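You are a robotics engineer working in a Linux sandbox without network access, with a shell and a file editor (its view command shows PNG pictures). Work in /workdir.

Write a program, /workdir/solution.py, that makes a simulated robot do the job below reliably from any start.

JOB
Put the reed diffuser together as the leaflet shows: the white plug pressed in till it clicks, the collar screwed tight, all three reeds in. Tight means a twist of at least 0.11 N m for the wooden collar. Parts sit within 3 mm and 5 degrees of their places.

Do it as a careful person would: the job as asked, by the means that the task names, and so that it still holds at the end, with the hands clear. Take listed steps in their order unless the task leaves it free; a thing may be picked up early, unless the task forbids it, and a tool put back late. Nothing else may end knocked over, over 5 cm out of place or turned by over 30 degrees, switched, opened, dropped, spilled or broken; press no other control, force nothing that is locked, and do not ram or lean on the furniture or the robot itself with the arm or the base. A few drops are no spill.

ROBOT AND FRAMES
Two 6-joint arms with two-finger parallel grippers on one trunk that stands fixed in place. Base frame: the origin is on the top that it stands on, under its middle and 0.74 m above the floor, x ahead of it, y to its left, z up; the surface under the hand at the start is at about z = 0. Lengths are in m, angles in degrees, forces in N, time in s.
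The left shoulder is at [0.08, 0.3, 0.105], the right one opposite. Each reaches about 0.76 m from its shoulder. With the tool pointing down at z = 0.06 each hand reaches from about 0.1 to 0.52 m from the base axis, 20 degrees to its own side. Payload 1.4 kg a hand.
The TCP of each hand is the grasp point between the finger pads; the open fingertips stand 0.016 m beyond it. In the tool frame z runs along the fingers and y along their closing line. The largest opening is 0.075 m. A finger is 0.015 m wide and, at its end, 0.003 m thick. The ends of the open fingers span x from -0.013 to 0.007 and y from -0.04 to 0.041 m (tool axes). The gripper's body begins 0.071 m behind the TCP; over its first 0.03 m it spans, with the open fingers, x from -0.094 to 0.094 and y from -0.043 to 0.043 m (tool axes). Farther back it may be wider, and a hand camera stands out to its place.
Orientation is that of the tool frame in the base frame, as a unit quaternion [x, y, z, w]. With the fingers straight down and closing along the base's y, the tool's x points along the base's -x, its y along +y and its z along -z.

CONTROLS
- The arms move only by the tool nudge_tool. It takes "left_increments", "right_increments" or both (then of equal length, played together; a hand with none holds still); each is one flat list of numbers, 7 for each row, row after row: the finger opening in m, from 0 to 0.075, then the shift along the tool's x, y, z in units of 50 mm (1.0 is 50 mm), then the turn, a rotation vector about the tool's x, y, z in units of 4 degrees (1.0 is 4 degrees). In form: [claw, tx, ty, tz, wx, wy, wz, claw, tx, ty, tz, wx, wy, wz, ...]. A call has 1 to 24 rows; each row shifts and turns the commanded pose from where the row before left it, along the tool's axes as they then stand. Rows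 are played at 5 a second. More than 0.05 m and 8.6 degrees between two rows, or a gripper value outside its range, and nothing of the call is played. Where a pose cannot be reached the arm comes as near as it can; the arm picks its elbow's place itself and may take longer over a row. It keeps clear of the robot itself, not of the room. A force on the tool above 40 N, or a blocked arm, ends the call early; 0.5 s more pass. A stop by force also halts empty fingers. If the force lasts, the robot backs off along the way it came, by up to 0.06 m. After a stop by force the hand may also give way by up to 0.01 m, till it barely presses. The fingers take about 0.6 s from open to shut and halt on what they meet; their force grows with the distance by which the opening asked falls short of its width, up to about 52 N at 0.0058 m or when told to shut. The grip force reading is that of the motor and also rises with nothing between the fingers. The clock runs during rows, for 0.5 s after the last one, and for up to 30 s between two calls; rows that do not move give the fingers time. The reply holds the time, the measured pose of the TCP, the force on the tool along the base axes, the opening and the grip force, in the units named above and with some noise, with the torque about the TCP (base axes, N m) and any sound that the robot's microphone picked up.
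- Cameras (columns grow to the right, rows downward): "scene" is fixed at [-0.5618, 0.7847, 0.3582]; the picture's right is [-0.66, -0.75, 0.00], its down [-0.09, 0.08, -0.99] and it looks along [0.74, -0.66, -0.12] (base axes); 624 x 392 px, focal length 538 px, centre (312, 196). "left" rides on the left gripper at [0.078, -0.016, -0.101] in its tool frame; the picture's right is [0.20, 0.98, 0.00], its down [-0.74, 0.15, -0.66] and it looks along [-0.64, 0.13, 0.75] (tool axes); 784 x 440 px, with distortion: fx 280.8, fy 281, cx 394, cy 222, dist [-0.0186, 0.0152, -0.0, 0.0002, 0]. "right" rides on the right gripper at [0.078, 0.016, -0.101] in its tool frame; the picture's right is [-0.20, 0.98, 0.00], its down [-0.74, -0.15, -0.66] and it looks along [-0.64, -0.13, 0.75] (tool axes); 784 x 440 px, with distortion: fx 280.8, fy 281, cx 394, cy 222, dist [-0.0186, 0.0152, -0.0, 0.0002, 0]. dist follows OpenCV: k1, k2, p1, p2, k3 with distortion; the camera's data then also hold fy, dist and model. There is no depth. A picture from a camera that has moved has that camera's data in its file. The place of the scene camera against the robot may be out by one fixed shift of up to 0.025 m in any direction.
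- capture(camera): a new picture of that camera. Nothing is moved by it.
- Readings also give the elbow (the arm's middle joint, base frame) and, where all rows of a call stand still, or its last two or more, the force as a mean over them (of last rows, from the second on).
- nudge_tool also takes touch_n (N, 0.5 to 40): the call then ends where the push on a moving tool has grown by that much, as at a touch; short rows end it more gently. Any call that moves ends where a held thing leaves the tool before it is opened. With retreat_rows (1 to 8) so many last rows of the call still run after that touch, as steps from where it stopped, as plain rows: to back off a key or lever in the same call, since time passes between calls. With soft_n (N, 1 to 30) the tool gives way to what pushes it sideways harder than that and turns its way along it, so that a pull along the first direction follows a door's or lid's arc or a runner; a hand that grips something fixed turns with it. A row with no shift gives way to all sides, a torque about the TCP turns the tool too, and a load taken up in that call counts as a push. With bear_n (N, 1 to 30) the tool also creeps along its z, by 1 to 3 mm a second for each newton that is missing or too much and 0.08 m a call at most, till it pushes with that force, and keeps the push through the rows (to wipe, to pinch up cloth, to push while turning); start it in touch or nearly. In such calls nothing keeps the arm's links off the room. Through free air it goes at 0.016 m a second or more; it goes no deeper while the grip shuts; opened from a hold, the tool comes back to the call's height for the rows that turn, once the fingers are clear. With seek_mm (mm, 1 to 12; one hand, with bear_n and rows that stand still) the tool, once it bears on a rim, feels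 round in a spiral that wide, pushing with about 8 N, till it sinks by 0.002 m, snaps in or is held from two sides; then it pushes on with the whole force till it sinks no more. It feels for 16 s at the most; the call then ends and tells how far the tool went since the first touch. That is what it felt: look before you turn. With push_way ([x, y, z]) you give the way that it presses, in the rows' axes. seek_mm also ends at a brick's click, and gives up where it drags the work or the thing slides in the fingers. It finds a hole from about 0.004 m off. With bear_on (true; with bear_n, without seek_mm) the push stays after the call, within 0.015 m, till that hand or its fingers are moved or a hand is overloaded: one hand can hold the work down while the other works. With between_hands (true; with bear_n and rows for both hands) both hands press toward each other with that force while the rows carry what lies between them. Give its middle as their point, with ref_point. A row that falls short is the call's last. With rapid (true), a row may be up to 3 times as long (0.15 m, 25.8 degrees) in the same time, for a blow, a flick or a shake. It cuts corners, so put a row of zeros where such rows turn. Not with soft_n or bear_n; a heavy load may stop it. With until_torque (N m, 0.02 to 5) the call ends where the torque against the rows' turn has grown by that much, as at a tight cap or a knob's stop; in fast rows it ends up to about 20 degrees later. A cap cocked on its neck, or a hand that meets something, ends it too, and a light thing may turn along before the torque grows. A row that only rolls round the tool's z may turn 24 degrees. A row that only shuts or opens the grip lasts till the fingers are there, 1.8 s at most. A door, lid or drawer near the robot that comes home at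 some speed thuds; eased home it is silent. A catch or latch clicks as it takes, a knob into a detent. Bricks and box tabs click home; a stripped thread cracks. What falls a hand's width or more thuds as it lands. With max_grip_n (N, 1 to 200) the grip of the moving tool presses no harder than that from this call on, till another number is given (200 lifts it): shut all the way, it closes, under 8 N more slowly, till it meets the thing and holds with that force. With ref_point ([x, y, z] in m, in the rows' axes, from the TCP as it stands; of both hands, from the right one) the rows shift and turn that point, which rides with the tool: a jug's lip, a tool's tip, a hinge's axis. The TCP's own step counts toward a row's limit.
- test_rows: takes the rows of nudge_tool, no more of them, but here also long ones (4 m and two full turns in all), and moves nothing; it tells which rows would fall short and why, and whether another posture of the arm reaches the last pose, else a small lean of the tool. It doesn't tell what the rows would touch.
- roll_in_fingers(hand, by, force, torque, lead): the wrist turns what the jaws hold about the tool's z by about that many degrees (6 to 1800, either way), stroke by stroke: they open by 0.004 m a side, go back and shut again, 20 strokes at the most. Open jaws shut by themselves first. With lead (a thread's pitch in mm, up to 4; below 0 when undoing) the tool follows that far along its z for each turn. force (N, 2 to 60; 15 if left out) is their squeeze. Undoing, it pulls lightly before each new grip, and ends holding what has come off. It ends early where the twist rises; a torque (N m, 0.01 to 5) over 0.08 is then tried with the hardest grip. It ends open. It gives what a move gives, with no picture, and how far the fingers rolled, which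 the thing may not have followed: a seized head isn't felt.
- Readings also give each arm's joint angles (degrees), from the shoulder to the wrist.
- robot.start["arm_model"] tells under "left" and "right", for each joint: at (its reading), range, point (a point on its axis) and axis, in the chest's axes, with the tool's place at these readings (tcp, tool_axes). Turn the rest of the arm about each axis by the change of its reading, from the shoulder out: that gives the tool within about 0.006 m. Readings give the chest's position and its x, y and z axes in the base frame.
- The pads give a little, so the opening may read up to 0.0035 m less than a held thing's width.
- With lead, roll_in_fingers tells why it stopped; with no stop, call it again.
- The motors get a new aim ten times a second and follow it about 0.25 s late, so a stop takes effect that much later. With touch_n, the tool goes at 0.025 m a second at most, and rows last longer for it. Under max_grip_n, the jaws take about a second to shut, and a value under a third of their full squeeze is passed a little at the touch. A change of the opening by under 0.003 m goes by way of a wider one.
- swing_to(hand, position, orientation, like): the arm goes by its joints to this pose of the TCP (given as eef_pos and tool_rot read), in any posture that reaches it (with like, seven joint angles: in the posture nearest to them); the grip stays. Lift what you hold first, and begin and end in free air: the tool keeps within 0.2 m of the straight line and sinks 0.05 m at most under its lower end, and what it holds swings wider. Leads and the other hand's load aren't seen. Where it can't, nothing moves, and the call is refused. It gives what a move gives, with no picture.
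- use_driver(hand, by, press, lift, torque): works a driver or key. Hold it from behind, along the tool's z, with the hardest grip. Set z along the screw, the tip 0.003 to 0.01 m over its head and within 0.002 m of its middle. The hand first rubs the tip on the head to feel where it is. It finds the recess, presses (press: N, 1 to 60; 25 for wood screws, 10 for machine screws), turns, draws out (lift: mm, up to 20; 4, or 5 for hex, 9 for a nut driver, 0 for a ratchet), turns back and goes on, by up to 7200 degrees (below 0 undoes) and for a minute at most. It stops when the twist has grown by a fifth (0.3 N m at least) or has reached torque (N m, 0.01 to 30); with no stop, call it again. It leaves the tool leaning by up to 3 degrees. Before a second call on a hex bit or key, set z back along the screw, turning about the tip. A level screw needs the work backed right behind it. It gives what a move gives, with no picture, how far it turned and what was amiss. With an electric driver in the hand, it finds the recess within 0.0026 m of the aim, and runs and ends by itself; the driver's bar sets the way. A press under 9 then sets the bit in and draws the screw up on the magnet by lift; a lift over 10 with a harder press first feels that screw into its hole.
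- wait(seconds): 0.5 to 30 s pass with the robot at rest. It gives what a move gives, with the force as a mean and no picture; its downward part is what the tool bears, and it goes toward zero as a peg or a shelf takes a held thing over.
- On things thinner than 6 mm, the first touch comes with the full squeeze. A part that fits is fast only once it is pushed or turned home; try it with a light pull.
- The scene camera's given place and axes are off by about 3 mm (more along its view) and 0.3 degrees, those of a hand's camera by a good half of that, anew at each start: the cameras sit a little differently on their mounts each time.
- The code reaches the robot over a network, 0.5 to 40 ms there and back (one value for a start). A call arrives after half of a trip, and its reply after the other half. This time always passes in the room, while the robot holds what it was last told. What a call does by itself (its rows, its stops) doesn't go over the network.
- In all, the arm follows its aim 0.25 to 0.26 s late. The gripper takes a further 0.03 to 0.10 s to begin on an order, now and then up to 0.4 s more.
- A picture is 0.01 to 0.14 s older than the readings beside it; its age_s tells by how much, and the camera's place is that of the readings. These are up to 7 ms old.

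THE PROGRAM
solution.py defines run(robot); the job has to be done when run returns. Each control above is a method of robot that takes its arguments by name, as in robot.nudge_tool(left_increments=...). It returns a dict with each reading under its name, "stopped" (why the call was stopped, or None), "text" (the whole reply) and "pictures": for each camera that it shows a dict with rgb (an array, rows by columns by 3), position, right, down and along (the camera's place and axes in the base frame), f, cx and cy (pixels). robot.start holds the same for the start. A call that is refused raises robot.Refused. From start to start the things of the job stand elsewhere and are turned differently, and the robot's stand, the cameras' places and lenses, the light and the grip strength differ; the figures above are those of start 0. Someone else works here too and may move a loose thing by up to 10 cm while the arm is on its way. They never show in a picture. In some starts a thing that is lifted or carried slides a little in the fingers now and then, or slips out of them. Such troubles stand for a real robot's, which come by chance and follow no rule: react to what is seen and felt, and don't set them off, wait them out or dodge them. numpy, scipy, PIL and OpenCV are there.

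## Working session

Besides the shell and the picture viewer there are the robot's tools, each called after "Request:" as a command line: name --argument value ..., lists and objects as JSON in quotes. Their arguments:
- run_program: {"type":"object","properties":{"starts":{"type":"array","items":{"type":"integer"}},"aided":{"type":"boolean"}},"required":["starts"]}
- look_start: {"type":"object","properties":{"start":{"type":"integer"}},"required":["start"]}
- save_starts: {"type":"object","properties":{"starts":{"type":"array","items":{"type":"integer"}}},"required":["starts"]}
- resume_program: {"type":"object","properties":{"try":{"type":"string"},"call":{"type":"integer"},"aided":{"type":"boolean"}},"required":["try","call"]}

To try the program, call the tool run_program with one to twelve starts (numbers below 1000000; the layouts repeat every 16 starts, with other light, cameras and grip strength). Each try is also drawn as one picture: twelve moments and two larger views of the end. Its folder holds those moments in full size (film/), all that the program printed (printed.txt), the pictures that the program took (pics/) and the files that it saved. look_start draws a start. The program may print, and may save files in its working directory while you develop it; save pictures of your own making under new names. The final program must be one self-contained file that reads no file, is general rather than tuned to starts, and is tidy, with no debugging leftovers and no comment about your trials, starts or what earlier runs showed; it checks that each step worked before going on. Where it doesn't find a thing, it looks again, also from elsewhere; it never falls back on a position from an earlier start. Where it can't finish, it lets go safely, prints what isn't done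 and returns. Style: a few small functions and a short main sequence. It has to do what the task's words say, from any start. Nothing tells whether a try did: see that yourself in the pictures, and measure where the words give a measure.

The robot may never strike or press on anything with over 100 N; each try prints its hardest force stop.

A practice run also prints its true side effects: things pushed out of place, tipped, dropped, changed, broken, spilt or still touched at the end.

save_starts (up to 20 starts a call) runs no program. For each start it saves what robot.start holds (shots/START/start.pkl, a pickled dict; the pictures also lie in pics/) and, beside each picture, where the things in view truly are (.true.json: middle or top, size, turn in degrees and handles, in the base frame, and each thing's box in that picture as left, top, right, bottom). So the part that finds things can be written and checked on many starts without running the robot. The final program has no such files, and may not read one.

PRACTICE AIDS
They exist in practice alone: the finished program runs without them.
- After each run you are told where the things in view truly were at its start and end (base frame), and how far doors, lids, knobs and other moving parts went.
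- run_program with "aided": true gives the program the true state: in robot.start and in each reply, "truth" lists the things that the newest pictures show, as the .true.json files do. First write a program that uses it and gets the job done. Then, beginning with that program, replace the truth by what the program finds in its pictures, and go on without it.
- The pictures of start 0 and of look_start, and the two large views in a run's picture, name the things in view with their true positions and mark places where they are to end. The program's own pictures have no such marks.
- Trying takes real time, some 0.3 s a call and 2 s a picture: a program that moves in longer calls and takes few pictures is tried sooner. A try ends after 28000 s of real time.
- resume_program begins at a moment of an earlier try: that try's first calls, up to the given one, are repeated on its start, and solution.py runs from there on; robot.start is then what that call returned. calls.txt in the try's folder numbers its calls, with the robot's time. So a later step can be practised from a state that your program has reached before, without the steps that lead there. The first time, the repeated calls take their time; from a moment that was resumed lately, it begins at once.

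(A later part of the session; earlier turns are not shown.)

```bash
cd /workdir && ls -la . src dev && cat build.sh && wc -l src/*.py
```

```text
.:
total 72
drwxr-xr-x  8 agent agent  4096 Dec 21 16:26 .
drwxr-xr-x 22 root  root   4096 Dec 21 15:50 ..
-rwxr-xr-x  1 agent agent   130 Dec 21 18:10 build.sh
drwxr-xr-x  2 agent agent  4096 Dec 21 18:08 dev
drwxr-xr-x  2 agent agent  4096 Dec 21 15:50 pics
drwxr-xr-x 37 agent agent  4096 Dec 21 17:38 runs
drwxr-xr-x 18 agent agent  4096 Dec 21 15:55 shots
-rw-r--r--  1 agent agent 32722 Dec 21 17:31 solution.py
drwxr-xr-x  2 agent agent  4096 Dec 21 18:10 src
drwxr-xr-x  3 agent agent  4096 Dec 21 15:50 start0

dev:
total 32492
drwxr-xr-x 2 agent agent     4096 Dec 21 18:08 .
drwxr-xr-x 8 agent agent     4096 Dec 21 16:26 ..
-rw-r--r-- 1 agent agent     2799 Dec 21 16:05 base.py
-rw-r--r-- 1 agent agent 19397182 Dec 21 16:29 cache_9.pkl
-rw-r--r-- 1 agent agent     3541 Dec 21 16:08 design.py
-rw-r--r-- 1 agent agent      518 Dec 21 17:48 err_0.pkl
-rw-r--r-- 1 agent agent      518 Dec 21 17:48 err_1.pkl
-rw-r--r-- 1 agent agent      518 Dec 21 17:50 err_10.pkl
-rw-r--r-- 1 agent agent      518 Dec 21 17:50 err_11.pkl
-rw-r--r-- 1 agent agent      518 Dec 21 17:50 err_12.pkl
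-rw-r--r-- 1 agent agent      518 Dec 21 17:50 err_13.pkl
-rw-r--r-- 1 agent agent      518 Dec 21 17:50 err_14.pkl
-rw-r--r-- 1 agent agent      518 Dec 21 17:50 err_15.pkl
-rw-r--r-- 1 agent agent      518 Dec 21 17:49 err_2.pkl
-rw-r--r-- 1 agent agent      518 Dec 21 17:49 err_3.pkl
-rw-r--r-- 1 agent agent      518 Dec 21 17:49 err_4.pkl
-rw-r--r-- 1 agent agent      518 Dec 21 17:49 err_5.pkl
-rw-r--r-- 1 agent agent      518 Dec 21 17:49 err_6.pkl
-rw-r--r-- 1 agent agent      518 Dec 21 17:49 err_7.pkl
-rw-r--r-- 1 agent agent      518 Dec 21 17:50 err_8.pkl
-rw-r--r-- 1 agent agent      518 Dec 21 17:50 err_9.pkl
-rw-r--r-- 1 agent agent     1734 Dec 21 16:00 kin.py
-rw-r--r-- 1 agent agent     2927 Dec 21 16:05 mask_left.png
-rw-r--r-- 1 agent agent     2943 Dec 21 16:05 mask_right.png
-rw-r--r-- 1 agent agent     3290 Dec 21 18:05 off.py
-rw-r--r-- 1 agent agent     4997 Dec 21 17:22 reedfit.py
-rw-r--r-- 1 agent agent   852524 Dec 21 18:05 room_0.pkl
-rw-r--r-- 1 agent agent   852524 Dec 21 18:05 room_1.pkl
-rw-r--r-- 1 agent agent   852524 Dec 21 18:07 room_10.pkl
-rw-r--r-- 1 agent agent   852524 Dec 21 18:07 room_11.pkl
-rw-r--r-- 1 agent agent   852524 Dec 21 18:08 room_12.pkl
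-rw-r--r-- 1 agent agent   852524 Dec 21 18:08 room_13.pkl
-rw-r--r-- 1 agent agent   852524 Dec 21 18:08 room_14.pkl
-rw-r--r-- 1 agent agent   852524 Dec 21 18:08 room_15.pkl
-rw-r--r-- 1 agent agent   852524 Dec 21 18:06 room_2.pkl
-rw-r--r-- 1 agent agent   852524 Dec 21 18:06 room_3.pkl
-rw-r--r-- 1 agent agent   852524 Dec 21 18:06 room_4.pkl
-rw-r--r-- 1 agent agent   852524 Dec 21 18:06 room_5.pkl
-rw-r--r-- 1 agent agent   852524 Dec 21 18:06 room_6.pkl
-rw-r--r-- 1 agent agent   852524 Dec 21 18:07 room_7.pkl
-rw-r--r-- 1 agent agent   852524 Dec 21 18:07 room_8.pkl
-rw-r--r-- 1 agent agent   852524 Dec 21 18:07 room_9.pkl
-rw-r--r-- 1 agent agent     5871 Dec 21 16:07 sfm.py
-rw-r--r-- 1 agent agent     5729 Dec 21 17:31 tools.py
-rw-r--r-- 1 agent agent      275 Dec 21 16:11 x1.py
-rw-r--r-- 1 agent agent      888 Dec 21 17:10 x10.py
-rw-r--r-- 1 agent agent     2849 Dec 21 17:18 x11.py
-rw-r--r-- 1 agent agent     1485 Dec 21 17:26 x12.py
-rw-r--r-- 1 agent agent      224 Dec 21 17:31 x13.py
-rw-r--r-- 1 agent agent     1388 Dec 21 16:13 x2.py
-rw-r--r-- 1 agent agent     2098 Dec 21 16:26 x3.py
-rw-r--r-- 1 agent agent     1751 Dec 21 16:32 x4.py
-rw-r--r-- 1 agent agent     1836 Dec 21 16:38 x5.py
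-rw-r--r-- 1 agent agent     1110 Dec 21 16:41 x6.py
-rw-r--r-- 1 agent agent      506 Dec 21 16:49 x7.py
-rw-r--r-- 1 agent agent     1360 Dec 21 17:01 x8.py
-rw-r--r-- 1 agent agent      766 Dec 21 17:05 x9.py

src:
total 108
drwxr-xr-x 2 agent agent  4096 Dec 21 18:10 .
drwxr-xr-x 8 agent agent  4096 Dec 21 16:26 ..
-rw-r--r-- 1 agent agent  2598 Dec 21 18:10 a_geometry.py
-rw-r--r-- 1 agent agent  9475 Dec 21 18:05 b_arm.py
-rw-r--r-- 1 agent agent  3858 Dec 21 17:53 c_view.py
-rw-r--r-- 1 agent agent  4337 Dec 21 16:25 d_calibrate.py
-rw-r--r-- 1 agent agent  7504 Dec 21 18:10 e_plan.py
-rw-r--r-- 1 agent agent 10729 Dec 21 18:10 f_fit.py
-rw-r--r-- 1 agent agent  8783 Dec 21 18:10 g_find.py
-rw-r--r-- 1 agent agent  6480 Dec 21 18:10 h_choose.py
-rw-r--r-- 1 agent agent  8482 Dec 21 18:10 i_look.py
-rw-r--r-- 1 agent agent  5531 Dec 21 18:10 j_hand.py
-rw-r--r-- 1 agent agent  5756 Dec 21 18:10 k_steps.py
-rw-r--r-- 1 agent agent  1737 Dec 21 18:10 m_main.py
#!/bin/bash
cd /workdir; cat src/[a-y]_*.py "$@" > solution.py; python -c "import ast,sys; ast.parse(open('solution.py').read())"
   85 src/a_geometry.py
  184 src/b_arm.py
   81 src/c_view.py
   77 src/d_calibrate.py
  137 src/e_plan.py
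  193 src/f_fit.py
  180 src/g_find.py
  123 src/h_choose.py
  179 src/i_look.py
  121 src/j_hand.py
  136 src/k_steps.py
   49 src/m_main.py
 1545 total
```

```bash
cd /workdir && cat src/a_*.py src/b_*.py src/c_*.py
```

```text
import copy
import itertools

import cv2
import numpy as np
from scipy.spatial.distance import cdist
from scipy.spatial.transform import Rotation

UP = np.array([0.0, 0.0, 1.0])
LEVEL = np.array([1.0, 1.0, 0.0])
RANDOM = np.random.default_rng(0)


class Setback(Exception):
    """A step did not work. The robot backs off, looks again and repeats it."""


# ---------------------------------------------------------------- geometry

def unit(v):
    return v / np.linalg.norm(v, axis=-1, keepdims=True)


def turn(axis, degrees):
    """The 4 x 4 pose that turns about 'x', 'y' or 'z'."""
    i, j = {"x": (1, 2), "y": (2, 0), "z": (0, 1)}[axis]
    pose = np.eye(4)
    pose[i, i] = pose[j, j] = np.cos(np.radians(degrees))
    pose[j, i] = np.sin(np.radians(degrees))
    pose[i, j] = -pose[j, i]
    return pose


def shift(offset, rotation_degrees=None):
    """The 4 x 4 pose with this offset and, if given, this rotation vector."""
    pose = np.eye(4)
    pose[:3, 3] = offset
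    if rotation_degrees is not None:
        pose[:3, :3] = cv2.Rodrigues(np.radians(np.array(rotation_degrees, float)))[0]
    return pose


def carry(pose, points):
    return np.asarray(points) @ pose[:3, :3].T + pose[:3, 3]


def rotation_of(pose):
    return Rotation.from_matrix(pose[:3, :3]).as_rotvec(degrees=True)


def angle_between(a, b):
    return np.degrees(np.arccos(np.clip(unit(a) @ unit(b), -1, 1)))


def around(degrees):
    """Level unit vectors with these headings."""
    angle = np.radians(degrees)
    return np.stack([np.cos(angle), np.sin(angle), 0 * angle], -1)


def stood_along(point, axis):
    """The pose at a point whose z runs along the axis."""
    return shift(point) @ turn("z", np.degrees(np.arctan2(axis[1], axis[0]))) @ turn("y", angle_between(axis, UP))


def tilt_of(pose):
    return angle_between(pose[:3, 2], UP)


def spun(pose, point, degrees):
    """The pose turned about the vertical through a point."""
    return shift(point) @ turn("z", degrees) @ shift(-point) @ pose


def line_between(start, end, step, step_degrees=7.0):
    """Poses along a straight line, without its start."""
    way, twist = end[:3, 3] - start[:3, 3], rotation_of(np.linalg.inv(start) @ end)
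    count = int(max(np.linalg.norm(way) / step, np.linalg.norm(twist) / step_degrees)) + 1
    return [shift(way * k / count) @ start @ shift(0, twist * k / count) for k in range(1, count + 1)]


def tool_pose(point, heading, lean):
    """The tool at a point, its fingers leaning from straight down toward the heading."""
    return shift(point) @ turn("z", heading) @ turn("y", 180 - lean)


# ---------------------------------------------------------------- the arms

UPPER_ARM, FOREARM, CRANK, WRIST = 0.264, 0.2525, 13.82, 0.074
WRIST_TO_TCP = np.array([0.0441, 0.0, 0.1666])
JOINT_LOW = np.array([-148.0, -88.0, 2.0, -88.0, 2.0, -118.0])
JOINT_HIGH = np.array([173.0, 118.0, 175.0, 88.0, 178.0, 118.0])
LINK_MASSES = (1.47, 0.98, 0.47, 0.4, 0.6)
JOINT_STIFFNESS = np.array([5.0, 5.0, 6.0, 0.55, 0.27, 0.25])  # N m per degree
OPEN, FINGERTIP = 0.075, 0.016

# What the readings leave out, per arm: joint offsets (degrees), the sag of joints 2 to 5 (degrees per N m),
# the shift (m) and turn (degrees) of the camera on its mount, and the shift and lean of the arm's foot.
ERROR_MEAN = np.array([0.0] * 6 + [0.05, 0.04, 0.4, 0.85] + [0.0] * 11)
ERROR_SPREAD = np.array([3.0] * 6 + [0.015, 0.015, 0.12, 0.2] + [0.0018] * 3 + [0.15] * 3 + [0.003] * 3 + [0.8] * 2)


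class Arm:
    """One arm's geometry. Joint angles and poses are true ones unless they are called 'read'."""

    def __init__(self, robot, side):
        self.robot, self.side, self.sign = robot, side, 1 if side == "right" else -1
        self.read_foot = shift([0.06, -0.3 * self.sign, 0.105])
        self.reply, self.opening, self.heard = robot.start, OPEN, ""
        self.held = self.hold = None  # the thing in the fingers, and its pose in the tool frame
        self.home = np.delete(robot.start["arm_model"][side]["at"], 2)
        self.aim = self.tool(self.home, read=True)
        self.set_error(ERROR_MEAN)
        self.mount = np.linalg.inv(self.aim) @ camera_pose(robot.start["pictures"][side])

    def set_error(self, error):
        """The foot is put so that the TCP is read nearly right in the arm's first posture."""
        self.error, self.foot = error, self.read_foot @ shift(error[16:19], [*error[19:], 0])
        drift = self.tool(self.home + self.deviation(self.home)) - self.tool(self.home, read=True)
        self.foot[:3, 3] += error[16:19] - drift[:3, 3]
        self.lens_shift, self.lens_turn = shift(error[10:13]), shift(0, error[13:16])

    def links(self, q, read=False):
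        """The poses of shoulder, elbow, wrist pitch, wrist centre and TCP."""
        shoulder = (self.read_foot if read else self.foot) @ turn("z", self.sign * q[0]) @ shift([0.02, 0, 0]) @ turn("y", q[1])
        elbow = shoulder @ shift(UP * UPPER_ARM) @ turn("y", q[2] - CRANK)
        pitch = elbow @ shift(UP * FOREARM) @ turn("y", q[3] + CRANK)
        wrist = pitch @ shift(UP * WRIST) @ turn("x", self.sign * (q[4] - 90))
        return shoulder, elbow, pitch, wrist, wrist @ turn("z", self.sign * q[5]) @ shift(WRIST_TO_TCP)

    def tool(self, q, read=False):
        return self.links(q, read)[-1]

    def solve(self, pose, read=False):
        """The joint angles of a tool pose, whatever their ranges; NaN where it is too far."""
        pose = np.linalg.inv(self.read_foot if read else self.foot) @ pose
        wrist = carry(pose, -WRIST_TO_TCP)
        yaw = np.degrees(np.arctan2(wrist[1], wrist[0]))
        rest = turn("z", -yaw) @ pose
        pitch = np.degrees(np.arctan2(rest[0, 2], rest[2, 2])) % 360
        sway = -np.degrees(np.arcsin(np.clip(rest[1, 2], -1, 1)))
        rest = turn("x", -sway) @ turn("y", -pitch) @ rest
        out = np.hypot(*wrist[:2]) - 0.02 - WRIST * np.sin(np.radians(pitch))
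        up = wrist[2] - WRIST * np.cos(np.radians(pitch))
        bend = (out ** 2 + up ** 2 - UPPER_ARM ** 2 - FOREARM ** 2) / (2 * UPPER_ARM * FOREARM)
        if abs(bend) > 0.98:
            return np.full(6, np.nan)
        shoulder = np.degrees(np.arctan2(out, up) - np.arctan2(FOREARM * np.sqrt(1 - bend ** 2), UPPER_ARM + FOREARM * bend))
        elbow = np.degrees(np.arccos(bend)) + CRANK
        roll = np.degrees(np.arctan2(rest[1, 0], rest[0, 0]))
        return np.array([self.sign * yaw, shoulder, elbow, pitch - shoulder - elbow, 90 + self.sign * sway, self.sign * roll])

    def weight_torques(self, q):
        """The torque of the arm's weight on joints 2 to 5."""
        links = self.links(q)
        at = [link[:3, 3] for link in links[:4]]
        centres = [(a + b) / 2 for a, b in zip(at, at[1:])] + [carry(links[3], UP * d) for d in (0.01, 0.08)]
        axes = [links[0][:3, 1]] * 3 + [self.sign * links[3][:3, 0]]
        levers = [np.array(LINK_MASSES[j:]) @ (centres[j:] - at[j]) for j in range(4)]
        return np.array([9.81 * (axis[1] * lever[0] - axis[0] * lever[1]) for axis, lever in zip(axes, levers)])

    def deviation(self, q):
        """True joint angles less read ones."""
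        return self.error[:6] + np.r_[0, self.error[6:10] * self.weight_torques(q), 0]

    def read_pose(self):
        reply = self.reply
        return shift(reply[self.side + "_eef_pos"], Rotation.from_quat(reply[self.side + "_tool_rot"]).as_rotvec(degrees=True))

    def joints(self, read_pose=None):
        read = self.solve(self.read_pose() if read_pose is None else read_pose, read=True)
        return read + self.deviation(read)

    def pose(self):
        return self.tool(self.joints())

    def aimed_pose(self):
        return self.tool(self.joints(self.aim))

    def width(self):
        return self.reply[self.side + "_gripper_width"]

    def lens(self):
        """The camera's pose in the tool frame."""
        return self.lens_shift @ self.mount @ self.lens_turn

    def spare_range(self, q):
        """Degrees left till the first joint is at its end."""
        read = q - self.error[:6] - np.r_[0, self.error[6:10] * [6.0, 4.5, 0.3, 0.0], 0]
        return -np.inf if np.isnan(q[0]) else min((read - JOINT_LOW).min(), (JOINT_HIGH - read).min())

    def rows(self, path):
        """The rows of nudge_tool that lead through these joint angles."""
        rows = []
        for q in path:
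            aim = self.tool(q - self.deviation(q), read=True)
            step = np.linalg.inv(self.aim) @ aim
            rows.append([self.opening, *step[:3, 3] / 0.05, *rotation_of(step) / 4])
            self.aim = aim
        return rows

    def play(self, path, still=0, **options):
        """Moves through these joint angles and then stands for some rows. Any stop on the way is a setback."""
        if not all(self.spare_range(q) > -1 for q in path):
            raise Setback(f"the {self.side} arm cannot reach that far")
        rows = self.rows(path) + [[self.opening] + [0] * 6] * still
        for first in range(0, len(rows), 24):
            try:
                self.reply = self.robot.nudge_tool(**{self.side + "_increments": np.ravel(rows[first:first + 24]).tolist()}, **options)
                stop = self.reply["stopped"] or self.reply.get(self.side + " hand out of reach, approached as far as the arm can")
            except self.robot.Refused as refusal:
                stop = refusal
            self.heard += str(self.reply.get("heard") or "")
            if stop:
                self.relax()
                raise Setback(f"the {self.side} arm was stopped: {stop}")

    def relax(self):
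        """Takes the pose where the tool now is as the one it was told."""
        self.aim = self.read_pose()

    def move(self, *poses, step=0.02, **options):
        """Moves the tool in straight lines."""
        legs = zip((self.aimed_pose(), *poses), poses)
        self.play([self.solve(pose) for start, end in legs for pose in line_between(start, end, step)], **options)

    def settle(self, pose, step=0.012, tolerance=0.0004):
        """Moves to the pose and makes up for what the soft joints leave over."""
        self.move(pose, step=step)
        for _ in range(3):
            miss = pose[:3, 3] - self.pose()[:3, 3]
            if tolerance < np.linalg.norm(miss) < 0.01:
                self.move(shift(0.8 * miss) @ self.aimed_pose())

    def swing(self, *stations, **options):
        """Moves joint by joint through these stations."""
        path = [self.joints(self.aim)]
        for station in stations:
            for count in itertools.count(1):
                leg = np.linspace(path[-1], station, count + 1)
                steps = [np.linalg.inv(self.tool(a)) @ self.tool(b) for a, b in zip(leg, leg[1:])]
                if all(np.linalg.norm(s[:3, 3]) < 0.035 and np.linalg.norm(rotation_of(s)) < 8 for s in steps):
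                    break
            path.extend(leg[1:])
        self.play(path[1:], **options)

    def bear_down(self, force, rows):
        """Creeps straight down till the tool pushes with this force."""
        self.play([], still=rows, bear_n=force, push_way=(-self.pose()[2, :3]).tolist())

    def set_fingers(self, opening, **options):
        self.opening = opening
        self.play([], still=3, **options)

    def wrench(self):
        """The force and the torque on the tool after rows that stood still."""
        force = self.reply.get(self.side + "_mean force", self.reply[self.side + "_contact_force"])
        return np.r_[force, self.reply[self.side + "_moment"]]

    def yielding(self, q, wrench):
        """By how much the soft joints give under a wrench on the tool."""
        tool = self.tool(q)
        moved = [self.tool(q + step) for step in np.eye(6) * 0.01]
        levers = [np.r_[pose[:3, 3] - tool[:3, 3], np.radians(rotation_of(pose @ np.linalg.inv(tool)))] for pose in moved]
        return np.array(levers) / np.radians(0.01) @ wrench / JOINT_STIFFNESS

    def look(self):
        self.reply = self.robot.wait(seconds=0.5)
        return View(self, self.robot.capture(camera=self.side)["pictures"][self.side])

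# ---------------------------------------------------------------- pictures

FINGER_CORNERS = np.array([[-0.003, 0, 0.016], [0.004, 0, 0.016], [0.004, 0.003, 0.016], [-0.012, 0, 0], [-0.045, 0, -0.061],
                           [0.007, 0, -0.061], [0.007, 0.028, -0.061], [0.007, 0.028, -0.075], [-0.045, 0, -0.075]])
BODY_CORNERS = np.array(list(itertools.product((-0.06, -0.003), (-0.06, 0.06), (-0.1, -0.063))))


def gripper_blocks(tool, width):
    finger = FINGER_CORNERS + [0, width / 2, 0]
    return [carry(tool, corners) for corners in (finger, finger * [1, -1, 1], BODY_CORNERS)]


def camera_pose(picture):
    axes = np.array([picture["right"], picture["down"], picture["along"]]).T
    return shift(picture["position"], Rotation.from_matrix(axes).as_rotvec(degrees=True))


class View:
    """A picture of a hand's camera and where it was taken."""

    def __init__(self, arm, picture):
        self.arm, self.rgb = arm, picture["rgb"]
        self.focal = np.array([picture["f"], picture.get("fy", picture["f"])])
        self.centre = np.array([picture["cx"], picture["cy"]])
        self.distortion = np.array(picture.get("dist", np.zeros(5)), float)
        self.read = arm.solve(camera_pose(picture) @ np.linalg.inv(arm.mount), read=True)
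        self.place()
        self.tones = np.sqrt(self.rgb.astype(np.float32) / 255)
        self.free = np.pad(np.ones(np.subtract(self.rgb.shape[:2], 6), np.float32), 3)
        self.cover(*gripper_blocks(self.tool, arm.width()))

    def place(self, play=0.0):
        self.tool = self.arm.tool(self.read + self.arm.deviation(self.read) + play)
        self.pose = self.tool @ self.arm.lens()
        self.origin = self.pose[:3, 3]

    def project(self, points):
        """Pixels of points in the base frame; what is behind the camera lands far outside."""
        local = (np.asarray(points) - self.origin) @ self.pose[:3, :3]
        flat = np.clip(local[..., :2] / np.maximum(local[..., 2:], 1e-6), -3, 3)
        radius2 = (flat ** 2).sum(-1, keepdims=True)
        return flat * (1 + self.distortion[0] * radius2 + self.distortion[1] * radius2 ** 2) * self.focal + self.centre

    def local_rays(self, pixels):
        matrix = np.array([[self.focal[0], 0, self.centre[0]], [0, self.focal[1], self.centre[1]], [0, 0, 1]])
        flat = cv2.undistortPoints(np.array(pixels, float).reshape(-1, 1, 2), matrix, self.distortion).reshape(-1, 2)
        return unit(np.c_[flat, np.ones(len(flat))])

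    def rays(self, pixels):
        return self.local_rays(pixels) @ self.pose[:3, :3].T

    def colours(self, pixels):
        """The colours at these pixels, interpolated, on a scale where shade matters little."""
        return sample(self.tones, pixels)

    def shows(self, points):
        """Which of these points lie in the picture and are not covered."""
        return sample(self.free, self.project(points)) > 0.99

    def cover(self, *blocks):
        """Marks what lies behind these convex blocks, given by their corners, as not shown."""
        self.free = self.free.copy()
        for corners in blocks:
            if ((corners - self.origin) @ self.pose[:3, 2]).min() > 0.005:
                outline = cv2.convexHull(self.project(corners).round().astype(np.int32))
                cv2.fillConvexPoly(self.free, outline, 0)
                cv2.polylines(self.free, [outline], True, 0, 5)

    def without(self, *blocks):
        view = copy.copy(self)
        view.cover(*blocks)
        return view


def sample(image, pixels):
    grid = np.asarray(pixels, np.float32).reshape(-1, 2)
    padded = np.resize(grid, (len(grid) // 1024 + 1, 1024, 2)) if len(grid) else np.zeros((1, 1, 2), np.float32)
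    values = cv2.remap(image, padded, None, cv2.INTER_LINEAR)
    return values.reshape(-1, *image.shape[2:])[:len(grid)].reshape(np.shape(pixels)[:-1] + image.shape[2:])
```

```bash
cd /workdir && cat src/d_*.py src/e_*.py src/f_*.py
```

```text
# ---------------------------------------------------------------- self-calibration

JOINT_PLAY = 0.07


def features(view):
    gray = cv2.cvtColor(view.rgb, cv2.COLOR_RGB2GRAY)
    sift = cv2.SIFT_create(2500, contrastThreshold=0.008, enable_precise_upscale=True)
    points, looks = sift.detectAndCompute(gray, cv2.erode(view.free, np.ones((7, 7))).astype(np.uint8))
    return view.local_rays([p.pt for p in points]), np.sqrt(looks / looks.sum(1, keepdims=True))


def match_views(views):
    """For each feature that two pictures share: their numbers and its rays in both cameras."""
    found, matches = [features(view) for view in views], []
    for a, b in itertools.combinations(range(len(views)), 2):
        likeness = found[a][1] @ found[b][1].T
        own, best = np.arange(len(likeness)), likeness.argmax(1)
        first = likeness[own, best]
        mutual = likeness.max(0)[best] == first
        likeness[own, best] = 0
        sure = mutual & (1 - first < 0.6 * (1 - likeness.max(1)))
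        matches.append((np.full(sure.sum(), a), np.full(sure.sum(), b), found[a][0][sure], found[b][0][best[sure]]))
    return [np.concatenate(column) for column in zip(*matches)]


def crossing(first, second, matches):
    """For each match, given the camera poses for its two sides: the place where its rays meet, by how many
    radians they miss each other, and by how many they miss meeting on the table."""
    a, b, ray_a, ray_b = matches
    ray_a, ray_b = np.einsum("nij,nj->ni", first[a, :3, :3], ray_a), np.einsum("nij,nj->ni", second[b, :3, :3], ray_b)
    eye_a, eye_b = first[a, :3, 3], second[b, :3, 3]
    base, normal = eye_b - eye_a, np.cross(ray_a, ray_b)
    spread = np.linalg.norm(normal, axis=1) + 1e-9
    depth_a, depth_b = ((np.cross(base, ray) * normal).sum(1) / spread ** 2 for ray in (ray_b, ray_a))
    places = (eye_a + ray_a * depth_a[:, None] + eye_b + ray_b * depth_b[:, None]) / 2
    scale = np.hypot(depth_a, depth_b) + 1e-9
    apart = np.where(np.minimum(depth_a, depth_b) > 0.08, (base * normal).sum(1) / spread / scale, 1.0)
    on_table = (places[:, 0] > -0.1) & (places[:, 0] < 0.45) & (abs(places[:, 1]) < 0.5) & (abs(places[:, 2]) < 0.025) & (abs(apart) < 0.005)
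    return places, apart, np.where(on_table, places[:, 2] * spread / scale, 1.0)


def calibrate(arms, views):
    """Finds each arm's errors from features that the pictures share. Returns the places of those features."""
    matches, count = match_views(views), len(ERROR_MEAN)
    spread = np.r_[ERROR_SPREAD, ERROR_SPREAD, np.full(6 * len(views), JOINT_PLAY)]
    nudges = [shift(step[:3], np.degrees(step[3:])) for step in np.eye(6) * 1e-6]

    def poses_for(x):
        for arm, error in zip(arms, (x * spread)[:2 * count].reshape(2, -1)):
            arm.set_error(ERROR_MEAN + error)
        for view, play in zip(views, (x * spread)[2 * count:].reshape(-1, 6)):
            view.place(play)
        return np.array([view.pose for view in views])

    def misses(first, second):
        return np.concatenate(crossing(first, second, matches)[1:])

    x = np.zeros(len(spread))
    still = np.linalg.inv(poses_for(x))
    moves = np.array([still @ poses_for(step) for step in np.eye(len(x)) * 1e-3]).reshape(-1, 4, 4)
    slopes = np.c_[moves[:, :3, 3], Rotation.from_matrix(moves[:, :3, :3]).as_rotvec()].reshape(len(x), -1).T / 1e-3
    columns = np.tile(np.c_[matches[0][:, None] * 6 + np.arange(6), matches[1][:, None] * 6 + np.arange(6)], (2, 1))
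    for pixels in (30, 20, 12, 8, 5, 3, 2, 2, 1.5, 1.5, 1, 1, 0.7, 0.7, 0.7, 0.7, 0.7):
        poses, tolerance = poses_for(x), pixels / views[0].focal[0]
        miss = misses(poses, poses)
        change = np.array([misses(poses @ n, poses) for n in nudges] + [misses(poses, poses @ n) for n in nudges]).T - miss[:, None]
        weight = (abs(change).max(1) < 1e-3) / (1 + (miss / tolerance) ** 2) / tolerance
        jacobian = np.zeros((len(miss), 6 * len(views)))
        np.put_along_axis(jacobian, columns, change * weight[:, None] / 1e-6, axis=1)
        normal, gradient = slopes.T @ (jacobian.T @ jacobian) @ slopes, slopes.T @ (jacobian.T @ (miss * weight))
        x -= np.linalg.solve(normal + np.eye(len(x)), gradient + x)
    poses = poses_for(x)
    places, apart, _ = crossing(poses, poses, matches)
    return places[abs(apart) < tolerance]


# ---------------------------------------------------------------- keeping clear

# Balls (x, y, z, radius) in the tool frame; those of a finger are counted from its pad.
FINGER_BALLS = np.array([[-0.001, 0.002, 0.012, 0.004], [-0.003, 0.003, 0.0, 0.008], [-0.007, 0.006, -0.019, 0.012],
                         [-0.011, 0.010, -0.039, 0.017], [-0.005, 0.015, -0.056, 0.016], [-0.04, 0.014, -0.06, 0.02],
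                         [-0.075, 0.014, -0.068, 0.018]])
BODY_BALLS = np.array([[x, y, -0.086, 0.023] for x in (-0.018, -0.07) for y in (-0.025, 0.025)]
                      + [[-0.044, 0, z, 0.033] for z in (-0.12, -0.16)] + [[-0.082, 0, -0.1, 0.018], [0.005, 0, -0.125, 0.012], [0.03, 0, -0.12, 0.014], [0.052, 0, -0.116, 0.016]])
STAND = [([0, 0, 0], [0, 0, 0.1], 0.055), ([0, 0, 0.05], [-0.15, 0, 0.6], 0.035)] + [([0.06, y, 0], [0.06, y, 0.08], 0.05) for y in (-0.3, 0.3)]
ABOVE_BOTTLE = 0.12


def balls_of(arm, q, opening, load=()):
    """The arm as balls: the fingers first, then the load, the hand, wrist, forearm and upper arm."""
    shoulder, elbow, pitch, wrist, tool = arm.links(q)
    finger = FINGER_BALLS + [0, opening / 2, 0, 0]
    hand = np.vstack([finger, finger * [1, -1, 1, 1], *load, BODY_BALLS, [*arm.mount[:3, 3] + [0.005, 0, -0.007], 0.021]])
    centres = [carry(tool, hand[:, :3]), carry(pitch, [[0, 0, 0], [-0.06, 0, WRIST]]),
               carry(elbow, [[-0.055 * (1 - k / 5), 0, 0.05 * k] for k in range(5)]),
               carry(shoulder, [[0, 0, 0.053 * k] for k in range(6)])]
    return np.vstack(centres), np.r_[hand[:, 3], 0.042, 0.038, 0.06, [0.04] * 4, 0.055, [0.045] * 4, 0.055]


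def distance_to_rods(points, rods):
    """From each point to the nearest of some cylinders (one end, other end, radius)."""
    start, end, radius = (np.array(column, float) for column in zip(*rods))
    way, offset = unit(end - start), points[:, None] - (start + end) / 2
    along = abs((offset * way).sum(2))
    across = np.sqrt(np.maximum((offset ** 2).sum(2) - along ** 2, 0))
    return np.hypot(np.maximum(across - radius, 0), np.maximum(along - np.linalg.norm(end - start, axis=1) / 2, 0)).min(1)


class Thing:
    """A loose thing, and where it was last seen."""

    def __init__(self, name, shape):
        self.name, self.shape, self.pose, self.fitted = name, shape, None, False

    def middle(self):
        return self.shape.middle(self.pose)


class Room:
    """The arms and what they work on and must keep clear of."""

    def __init__(self, robot):
        self.arms = [Arm(robot, "left"), Arm(robot, "right")]
        self.bottle, self.plug, self.collar = Thing("bottle", BOTTLE), Thing("plug", PLUG), Thing("collar", COLLAR)
        self.reeds = [Thing("reed", REED) for _ in range(3)]
        self.things = [self.bottle, self.plug, self.collar, *self.reeds]
        self.leaflet, self.sockets, self.boards, self.at_work = None, [], None, None

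    def other(self, arm):
        return self.arms[arm is self.arms[0]]

    def holder(self, thing):
        return next((arm for arm in self.arms if arm.held is thing), None)

    def head(self):
        """What now forms the top of the bottle."""
        return next((thing for thing in (self.collar, self.plug) if thing.fitted), self.bottle)

    def rods(self, skip=()):
        standing = [thing for thing in self.things if thing.pose is not None and thing not in skip and not self.holder(thing)]
        return STAND + self.sockets + [rod for thing in standing for rod in thing.shape.rods(thing.pose)]

    def distance_to_leaflet(self, points):
        local = carry(np.linalg.inv(self.leaflet), points)
        slope = np.arctan2(0.0965, 0.265)
        faces = [(abs(local[:, 0]) - 0.0965) * np.cos(slope) + local[:, 2] * np.sin(slope), abs(local[:, 1]) - 0.215, local[:, 2] - 0.265]
        return np.maximum(np.linalg.norm(np.maximum(faces, 0), axis=0) * 0.9, np.max(faces, axis=0))

    def gauge(self, arm, opening=None, skip=(), load=(), others=(), high=False):
        """A function that tells the arm's clearance at given joint angles. Others are further postures of the other
        arm. With high, all that is lower than the bottle counts as tight, as things there may have been moved."""
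        opening, rods, other = arm.width() if opening is None else opening, self.rods(skip), self.other(arm)
        other_load = other.held.shape.balls(other.hold) if other.held else ()
        blocked = [balls_of(other, q, OPEN, other_load) for q in (other.joints(), *others)]
        other_centres, other_radii = (np.concatenate(column) for column in zip(*blocked))

        def clearance(q):
            if not arm.spare_range(q) > 0.5:
                return -1.0
            centres, radii = balls_of(arm, q, opening, load)
            points, low = centres[:-6], 2 * len(FINGER_BALLS) + len(load)
            free = np.min([distance_to_rods(points, rods), self.distance_to_leaflet(points), 0.62 - points[:, 0], 0.58 - abs(points[:, 1]),
                           points[:, 2] + np.where(np.arange(len(points)) < low, 0.015, -0.005),
                           (cdist(points, other_centres) - other_radii).min(1) - 0.01], axis=0) - radii[:-6]
            own = cdist(centres[:-13], centres[-6:]) - radii[:-13, None] - radii[-6:] - 0.005
            height = max((points[:, 2] - radii[:-6]).min() - ABOVE_BOTTLE + 0.02, 0.01) if high else 1.0
            return min(free.min(), own.min(), height)
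        return clearance


def find_route(clearance, start, goal, margin=0.02):
    """Stations in joint space from start to goal that keep the margin, or None."""
    ends = [(start, min(clearance(start), margin) - 0.002), (goal, min(clearance(goal), margin) - 0.002)]

    def is_free(a, b):
        count = int(abs(b - a).max() / 2) + 2
        for q in np.linspace(a, b, count)[np.argsort(np.arange(count) % 5, kind="stable")]:
            if clearance(q) < min(margin, *(least + abs(q - end).max() * 0.001 for end, least in ends)):
                return False
        return True

    if is_free(start, goal):
        return [goal]
    trees = [[[start]], [[goal]]]
    for attempt in range(500):
        grown, other = trees[attempt % 2], trees[1 - attempt % 2]
        target = start + (goal - start) * RANDOM.random() + RANDOM.normal([0, -12, -5, -5, 0, 0], [15, 15, 15, 12, 15, 25])
        branch = min(grown, key=lambda b: np.linalg.norm(b[-1] - target))
        target = branch[-1] + (target - branch[-1]) * RANDOM.uniform(0.3, 1)
        if clearance(target) > 0 and is_free(branch[-1], target):
            grown.append(branch + [target])
            near = min(other, key=lambda b: np.linalg.norm(b[-1] - target))
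            if is_free(target, near[-1]):
                route = (grown[-1] + near[::-1])[::1 if attempt % 2 == 0 else -1]
                for k in range(len(route) - 2, 0, -1):
                    if is_free(route[k - 1], route[k + 1]):
                        del route[k]
                return route[1:]
    return None



def travel(room, arm, goal):
    """Takes the arm to these joint angles through free air."""
    load = arm.held.shape.balls(arm.hold) if arm.held else ()
    opening = max(arm.width(), arm.opening)
    for high, margin in ((True, 0.02), (False, 0.012)):
        clearance = room.gauge(arm, opening, load=load, high=high)
        route = clearance(goal) > 0 and find_route(clearance, arm.joints(arm.aim), goal, margin)
        if route:
            return arm.swing(*route)
    raise Setback(f"the {arm.side} arm has no free way")


# ---------------------------------------------------------------- laying the parts onto pictures

def best_step(misses, x, weight):
    """One Gauss-Newton step for unknowns that are scaled by how well they were known before."""
    miss = misses(x)
    slopes = np.array([misses(x + step) - miss for step in np.eye(len(x)) * 1e-3]).T / 1e-3
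    return x - np.linalg.solve(slopes.T * weight @ slopes + np.eye(len(x)), slopes.T * weight @ miss + x)


def crosswise(along):
    return unit(along)[..., ::-1] * [1, -1]


class Shape:
    """A round part as tubes (inner radius, outer radius, bottom, top) and the circles (radius, z) that show as
    edges, in mm. Its frame lies in the middle of its top face. It is held at a depth under that face, with the
    fingertips that far past its axis."""

    def __init__(self, tubes, circles, depth=0, past=0):
        self.tubes, self.circles = np.array(tubes) / 1000, np.array(circles) / 1000
        self.radius, self.height = self.tubes[:, 1].max(), -self.tubes[:, 2].min()
        self.depth, self.past = depth / 1000, past / 1000

    def rods(self, pose):
        return [(carry(pose, UP * bottom), carry(pose, UP * top), radius) for _, radius, bottom, top in self.tubes]

    def balls(self, pose):
        return [[*self.middle(pose), np.hypot(self.radius, self.height / 2)]]

    def corners(self, pose):
        ring = around(np.arange(0, 360, 20))
        return carry(pose, np.vstack([ring * tube[1] + UP * z for tube in self.tubes for z in tube[2:]]))

    def middle(self, pose):
        return carry(pose, -UP * self.height / 2)

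    def edges(self, eye):
        """The points of its edges that can be seen from a place in its own frame, and their directions."""
        outward = around(np.arange(0, 360, 7.5))
        points = [outward * radius + UP * z for radius, z in self.circles]
        tangents = [np.cross(UP, outward)] * len(self.circles)
        for _, radius, bottom, top in self.tubes:
            if np.hypot(*eye[:2]) > 2 * radius:
                heights = np.arange(bottom + 0.002, top - 0.001, 0.002)
                for angle in np.arctan2(eye[1], eye[0]) + np.array([1, -1]) * np.arccos(radius / np.hypot(*eye[:2])):
                    points.append(radius * around(np.degrees(angle)) + UP * heights[:, None])
                    tangents.append(np.tile(UP, (len(heights), 1)))
        points, tangents = np.vstack(points), np.vstack(tangents)
        seen = ~self.hides(points, eye)
        return points[seen], tangents[seen]

    def hides(self, points, eye):
        steps = points[:, None] + unit(eye - points)[:, None] * np.geomspace(0.0004, 0.05, 24)[:, None]
        radius, z = np.hypot(steps[..., 0], steps[..., 1]), steps[..., 2]
        return np.any([((radius > inner) & (radius < outer - 1e-5) & (z > bottom) & (z < top)).any(1)
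                       for inner, outer, bottom, top in self.tubes], axis=0)

    def evidence(self, view, pixels, normals):
        """How much these pixels look like an edge across the normals."""
        return np.linalg.norm(view.colours(pixels + normals) - view.colours(pixels - normals), axis=-1)

    def outline(self, view, pose):
        """The edge points in view, their pixels and their normals."""
        points, tangents = self.edges(carry(np.linalg.inv(pose), view.origin))
        shown = view.shows(carry(pose, points))
        points, tangents = points[shown], tangents[shown]
        pixels = view.project(carry(pose, points))
        return points, pixels, crosswise(view.project(carry(pose, points + 1e-4 * tangents)) - pixels)

    def slide(self, views, pose, reach):
        """Tries the part, turned as it is, at all places within this reach (x, y, z). Returns the best and its merit."""
        offsets = np.array(list(itertools.product(*(np.linspace(-r, r, 2 * round(r / 0.0015) + 1) for r in reach))))
        total, count, middle = np.zeros(len(offsets)), 20, self.middle(pose)
        for view in views:
            _, pixels, normals = (column[::2] for column in self.outline(view, pose))
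            moves, which = np.unique((view.project(middle + offsets) - view.project(middle)).round() @ [1, 1j], return_inverse=True)
            probes = pixels + np.c_[moves.real, moves.imag][:, None]
            total, count = total + np.clip(self.evidence(view, probes, normals), 0, 0.1).sum(1)[which], count + len(pixels)
        return shift(offsets[total.argmax()]) @ pose, total.max() / count

    def trace(self, view, pose, reach):
        """For the edge points in view: the point, the pixel of the best edge near it, its normal and its evidence."""
        points, pixels, normals = self.outline(view, pose)
        offsets = np.arange(-2 * reach, 2 * reach + 0.01, 0.25 if reach < 2 else 0.5)
        probes = pixels[:, None] + normals[:, None] * offsets[:, None]
        strength = sum(self.evidence(view, probes + side * crosswise(normals)[:, None], normals[:, None]) for side in (-1, 0, 1)) / 3
        padded = np.pad(strength, ((0, 0), (1, 1)), constant_values=9)
        strength = strength * ((strength >= padded[:, :-2]) & (strength >= padded[:, 2:]))
        best = (np.minimum(strength, 0.1 + strength / 4) * np.exp(-(offsets / reach) ** 2 / 2)).argmax(1)
        return points, pixels + normals * offsets[best, None], normals, strength[np.arange(len(best)), best]

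    def fit(self, views, pose, spread, reaches=(3, 2, 1.5, 1, 1)):
        """Lays the part's edges onto those in the pictures. Spread is how well its place (m) and its lean (degrees)
        are known. Returns the pose and the share of its edges that were found."""
        spread, x, pivot = np.array(spread), np.zeros(5), shift(self.middle(pose))

        def posed(x):
            lean = pose[:3, :2] @ (x * spread)[3:]
            return pivot @ shift((x * spread)[:3], lean) @ shift(-pivot[:3, 3]) @ pose

        def misses(x):
            now = posed(x)
            return np.concatenate([((view.project(carry(now, points)) - pixels) * normals).sum(1)
                                   for view, points, pixels, normals, _ in traces])

        views = [view for view in views if view.shows(self.corners(pose)).mean() > 0.2]
        for reach in reaches:
            traces = [(view, *self.trace(view, posed(x), reach)) for view in views]
            strength = np.concatenate([[]] + [trace[4] for trace in traces])
            if len(strength) < 12:
                return pose, 0.0
            for _ in range(2):
                x = best_step(misses, x, np.clip(strength / 0.1, 0, 1) ** 2 / (reach ** 2 + 4 * misses(x) ** 2))
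        return posed(x), np.mean((abs(misses(x)) < 1) * np.clip(strength / 0.06, 0, 1))


class Glass(Shape):
    """The bottle, of which only the rim shows, as a thin dark line."""

    def corners(self, pose):
        return carry(pose, self.edges(UP)[0])

    def middle(self, pose):
        return pose[:3, 3]

    def edges(self, eye):
        outward = around(np.arange(0, 360, 5))
        return outward * self.circles[0, 0], np.cross(UP, outward)

    def evidence(self, view, pixels, normals):
        left, middle, right = (view.colours(pixels + side * normals).mean(-1) for side in (-2, 0, 2))
        return 2 * np.minimum(left, right) - 2 * middle


class Reed(Shape):
    """A thin dark rod."""

    def balls(self, pose):
        return [[*carry(pose, -UP * z), 0.004] for z in np.linspace(0.002, self.height - 0.002, 15)]

    def slide(self, views, pose, reach):
        return pose, 0.0

    def trace(self, view, pose, reach):
        """Like an edge's trace, for the rod's middle line and its two ends."""
        points = -UP * np.linspace(0.03, 0.97, 48)[:, None] * self.height
        points = points[view.shows(carry(pose, points)) & (carry(pose, points)[:, 2] > self.hidden_under(pose))]
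        if len(points) < 6:
            return points[:0], np.zeros((0, 2)), np.zeros((0, 2)), np.zeros(0)
        places = carry(pose, points)
        pixels = view.project(places)
        normals = crosswise(view.project(places + 1e-4 * pose[:3, 2]) - pixels)
        aside = unit(np.cross(pose[:3, 2], places - view.origin)) * self.radius
        half = abs(((view.project(places + aside) - pixels) * normals).sum(1))[:, None]
        offsets = np.linspace(-3 * reach, 3 * reach, 41)

        def gray(aside):
            return view.colours(pixels[:, None] + normals[:, None] * (offsets + aside)[..., None]).mean(-1)
        left, right = gray(-half - 1) - gray(-half + 1), gray(half + 1) - gray(half - 1)
        dark = (2 * np.minimum(left, right) + left + right) / 4
        along, ends = (points[:, 2] - points[0, 2]) / (points[-1, 2] - points[0, 2]), np.arange(len(offsets))
        lines = (ends[:, None, None] * (1 - along) + ends[None, :, None] * along).round().astype(int).reshape(-1, len(points))
        liking = np.minimum(dark, 0.1 + dark / 4) * np.exp(-(offsets / reach) ** 2 / 30)
        line = lines[liking[np.arange(len(points)), lines].sum(1).argmax()]
        near = np.where(abs(ends - line[:, None]) * reach <= 6, dark, -1)
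        traces = [(points, pixels + normals * offsets[near.argmax(1), None], normals, near.max(1))]
        traces += [self.trace_end(view, pose, end, way) for end, way in ((0 * UP, UP), (-UP * self.height, -UP)) if reach < 3]
        return [np.concatenate(column) for column in zip(*traces)]

    def hidden_under(self, pose):
        """The height up to which a standing reed may be hidden in its socket."""
        return 0.045 if tilt_of(pose) < 10 else -1.0

    def trace_end(self, view, pose, end, outward):
        sight = end - carry(np.linalg.inv(pose), view.origin)
        end = end + unit(sight * [1, 1, 0]) * self.radius * np.sign(-sight @ outward)
        places = carry(pose, end + outward * np.arange(-0.008, 0.008, 0.0002)[:, None])
        pixels = view.project(places)
        way = unit(pixels[-1] - pixels[0])
        rise = sum(view.colours(pixels + step * way).mean(-1) * np.sign(step) for step in (-2, -1, 1, 2)) / 2
        copies = 4 * int(view.shows(places).all() and places[:, 2].min() > self.hidden_under(pose))
        return [np.repeat([value], copies, axis=0) for value in (end, pixels[rise.argmax()], way, rise.max())]

    def corners(self, pose):
        return carry(pose, np.vstack([around(np.arange(0, 360, 90)) * self.radius - UP * z for z in np.linspace(0, self.height, 8)]))


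PLUG = Shape([(9.5, 15, -8, 0), (9.5, 12, -20, -8)], [(15, 0), (9.5, 0), (15, -8), (12, -20), (9.5, -20)], depth=4, past=4)
COLLAR = Shape([(11, 21.5, -4, 0), (17.5, 21.5, -29, -4)], [(21.5, 0), (11, 0), (21.5, -29), (17.5, -29)], depth=10, past=8)
BOTTLE = Glass([(12, 15, -18, 0), (0, 29, -100, -18)], [(13.2, 0)])
REED = Reed([(0, 2.5, -175, 0)], [], depth=45, past=10)
```

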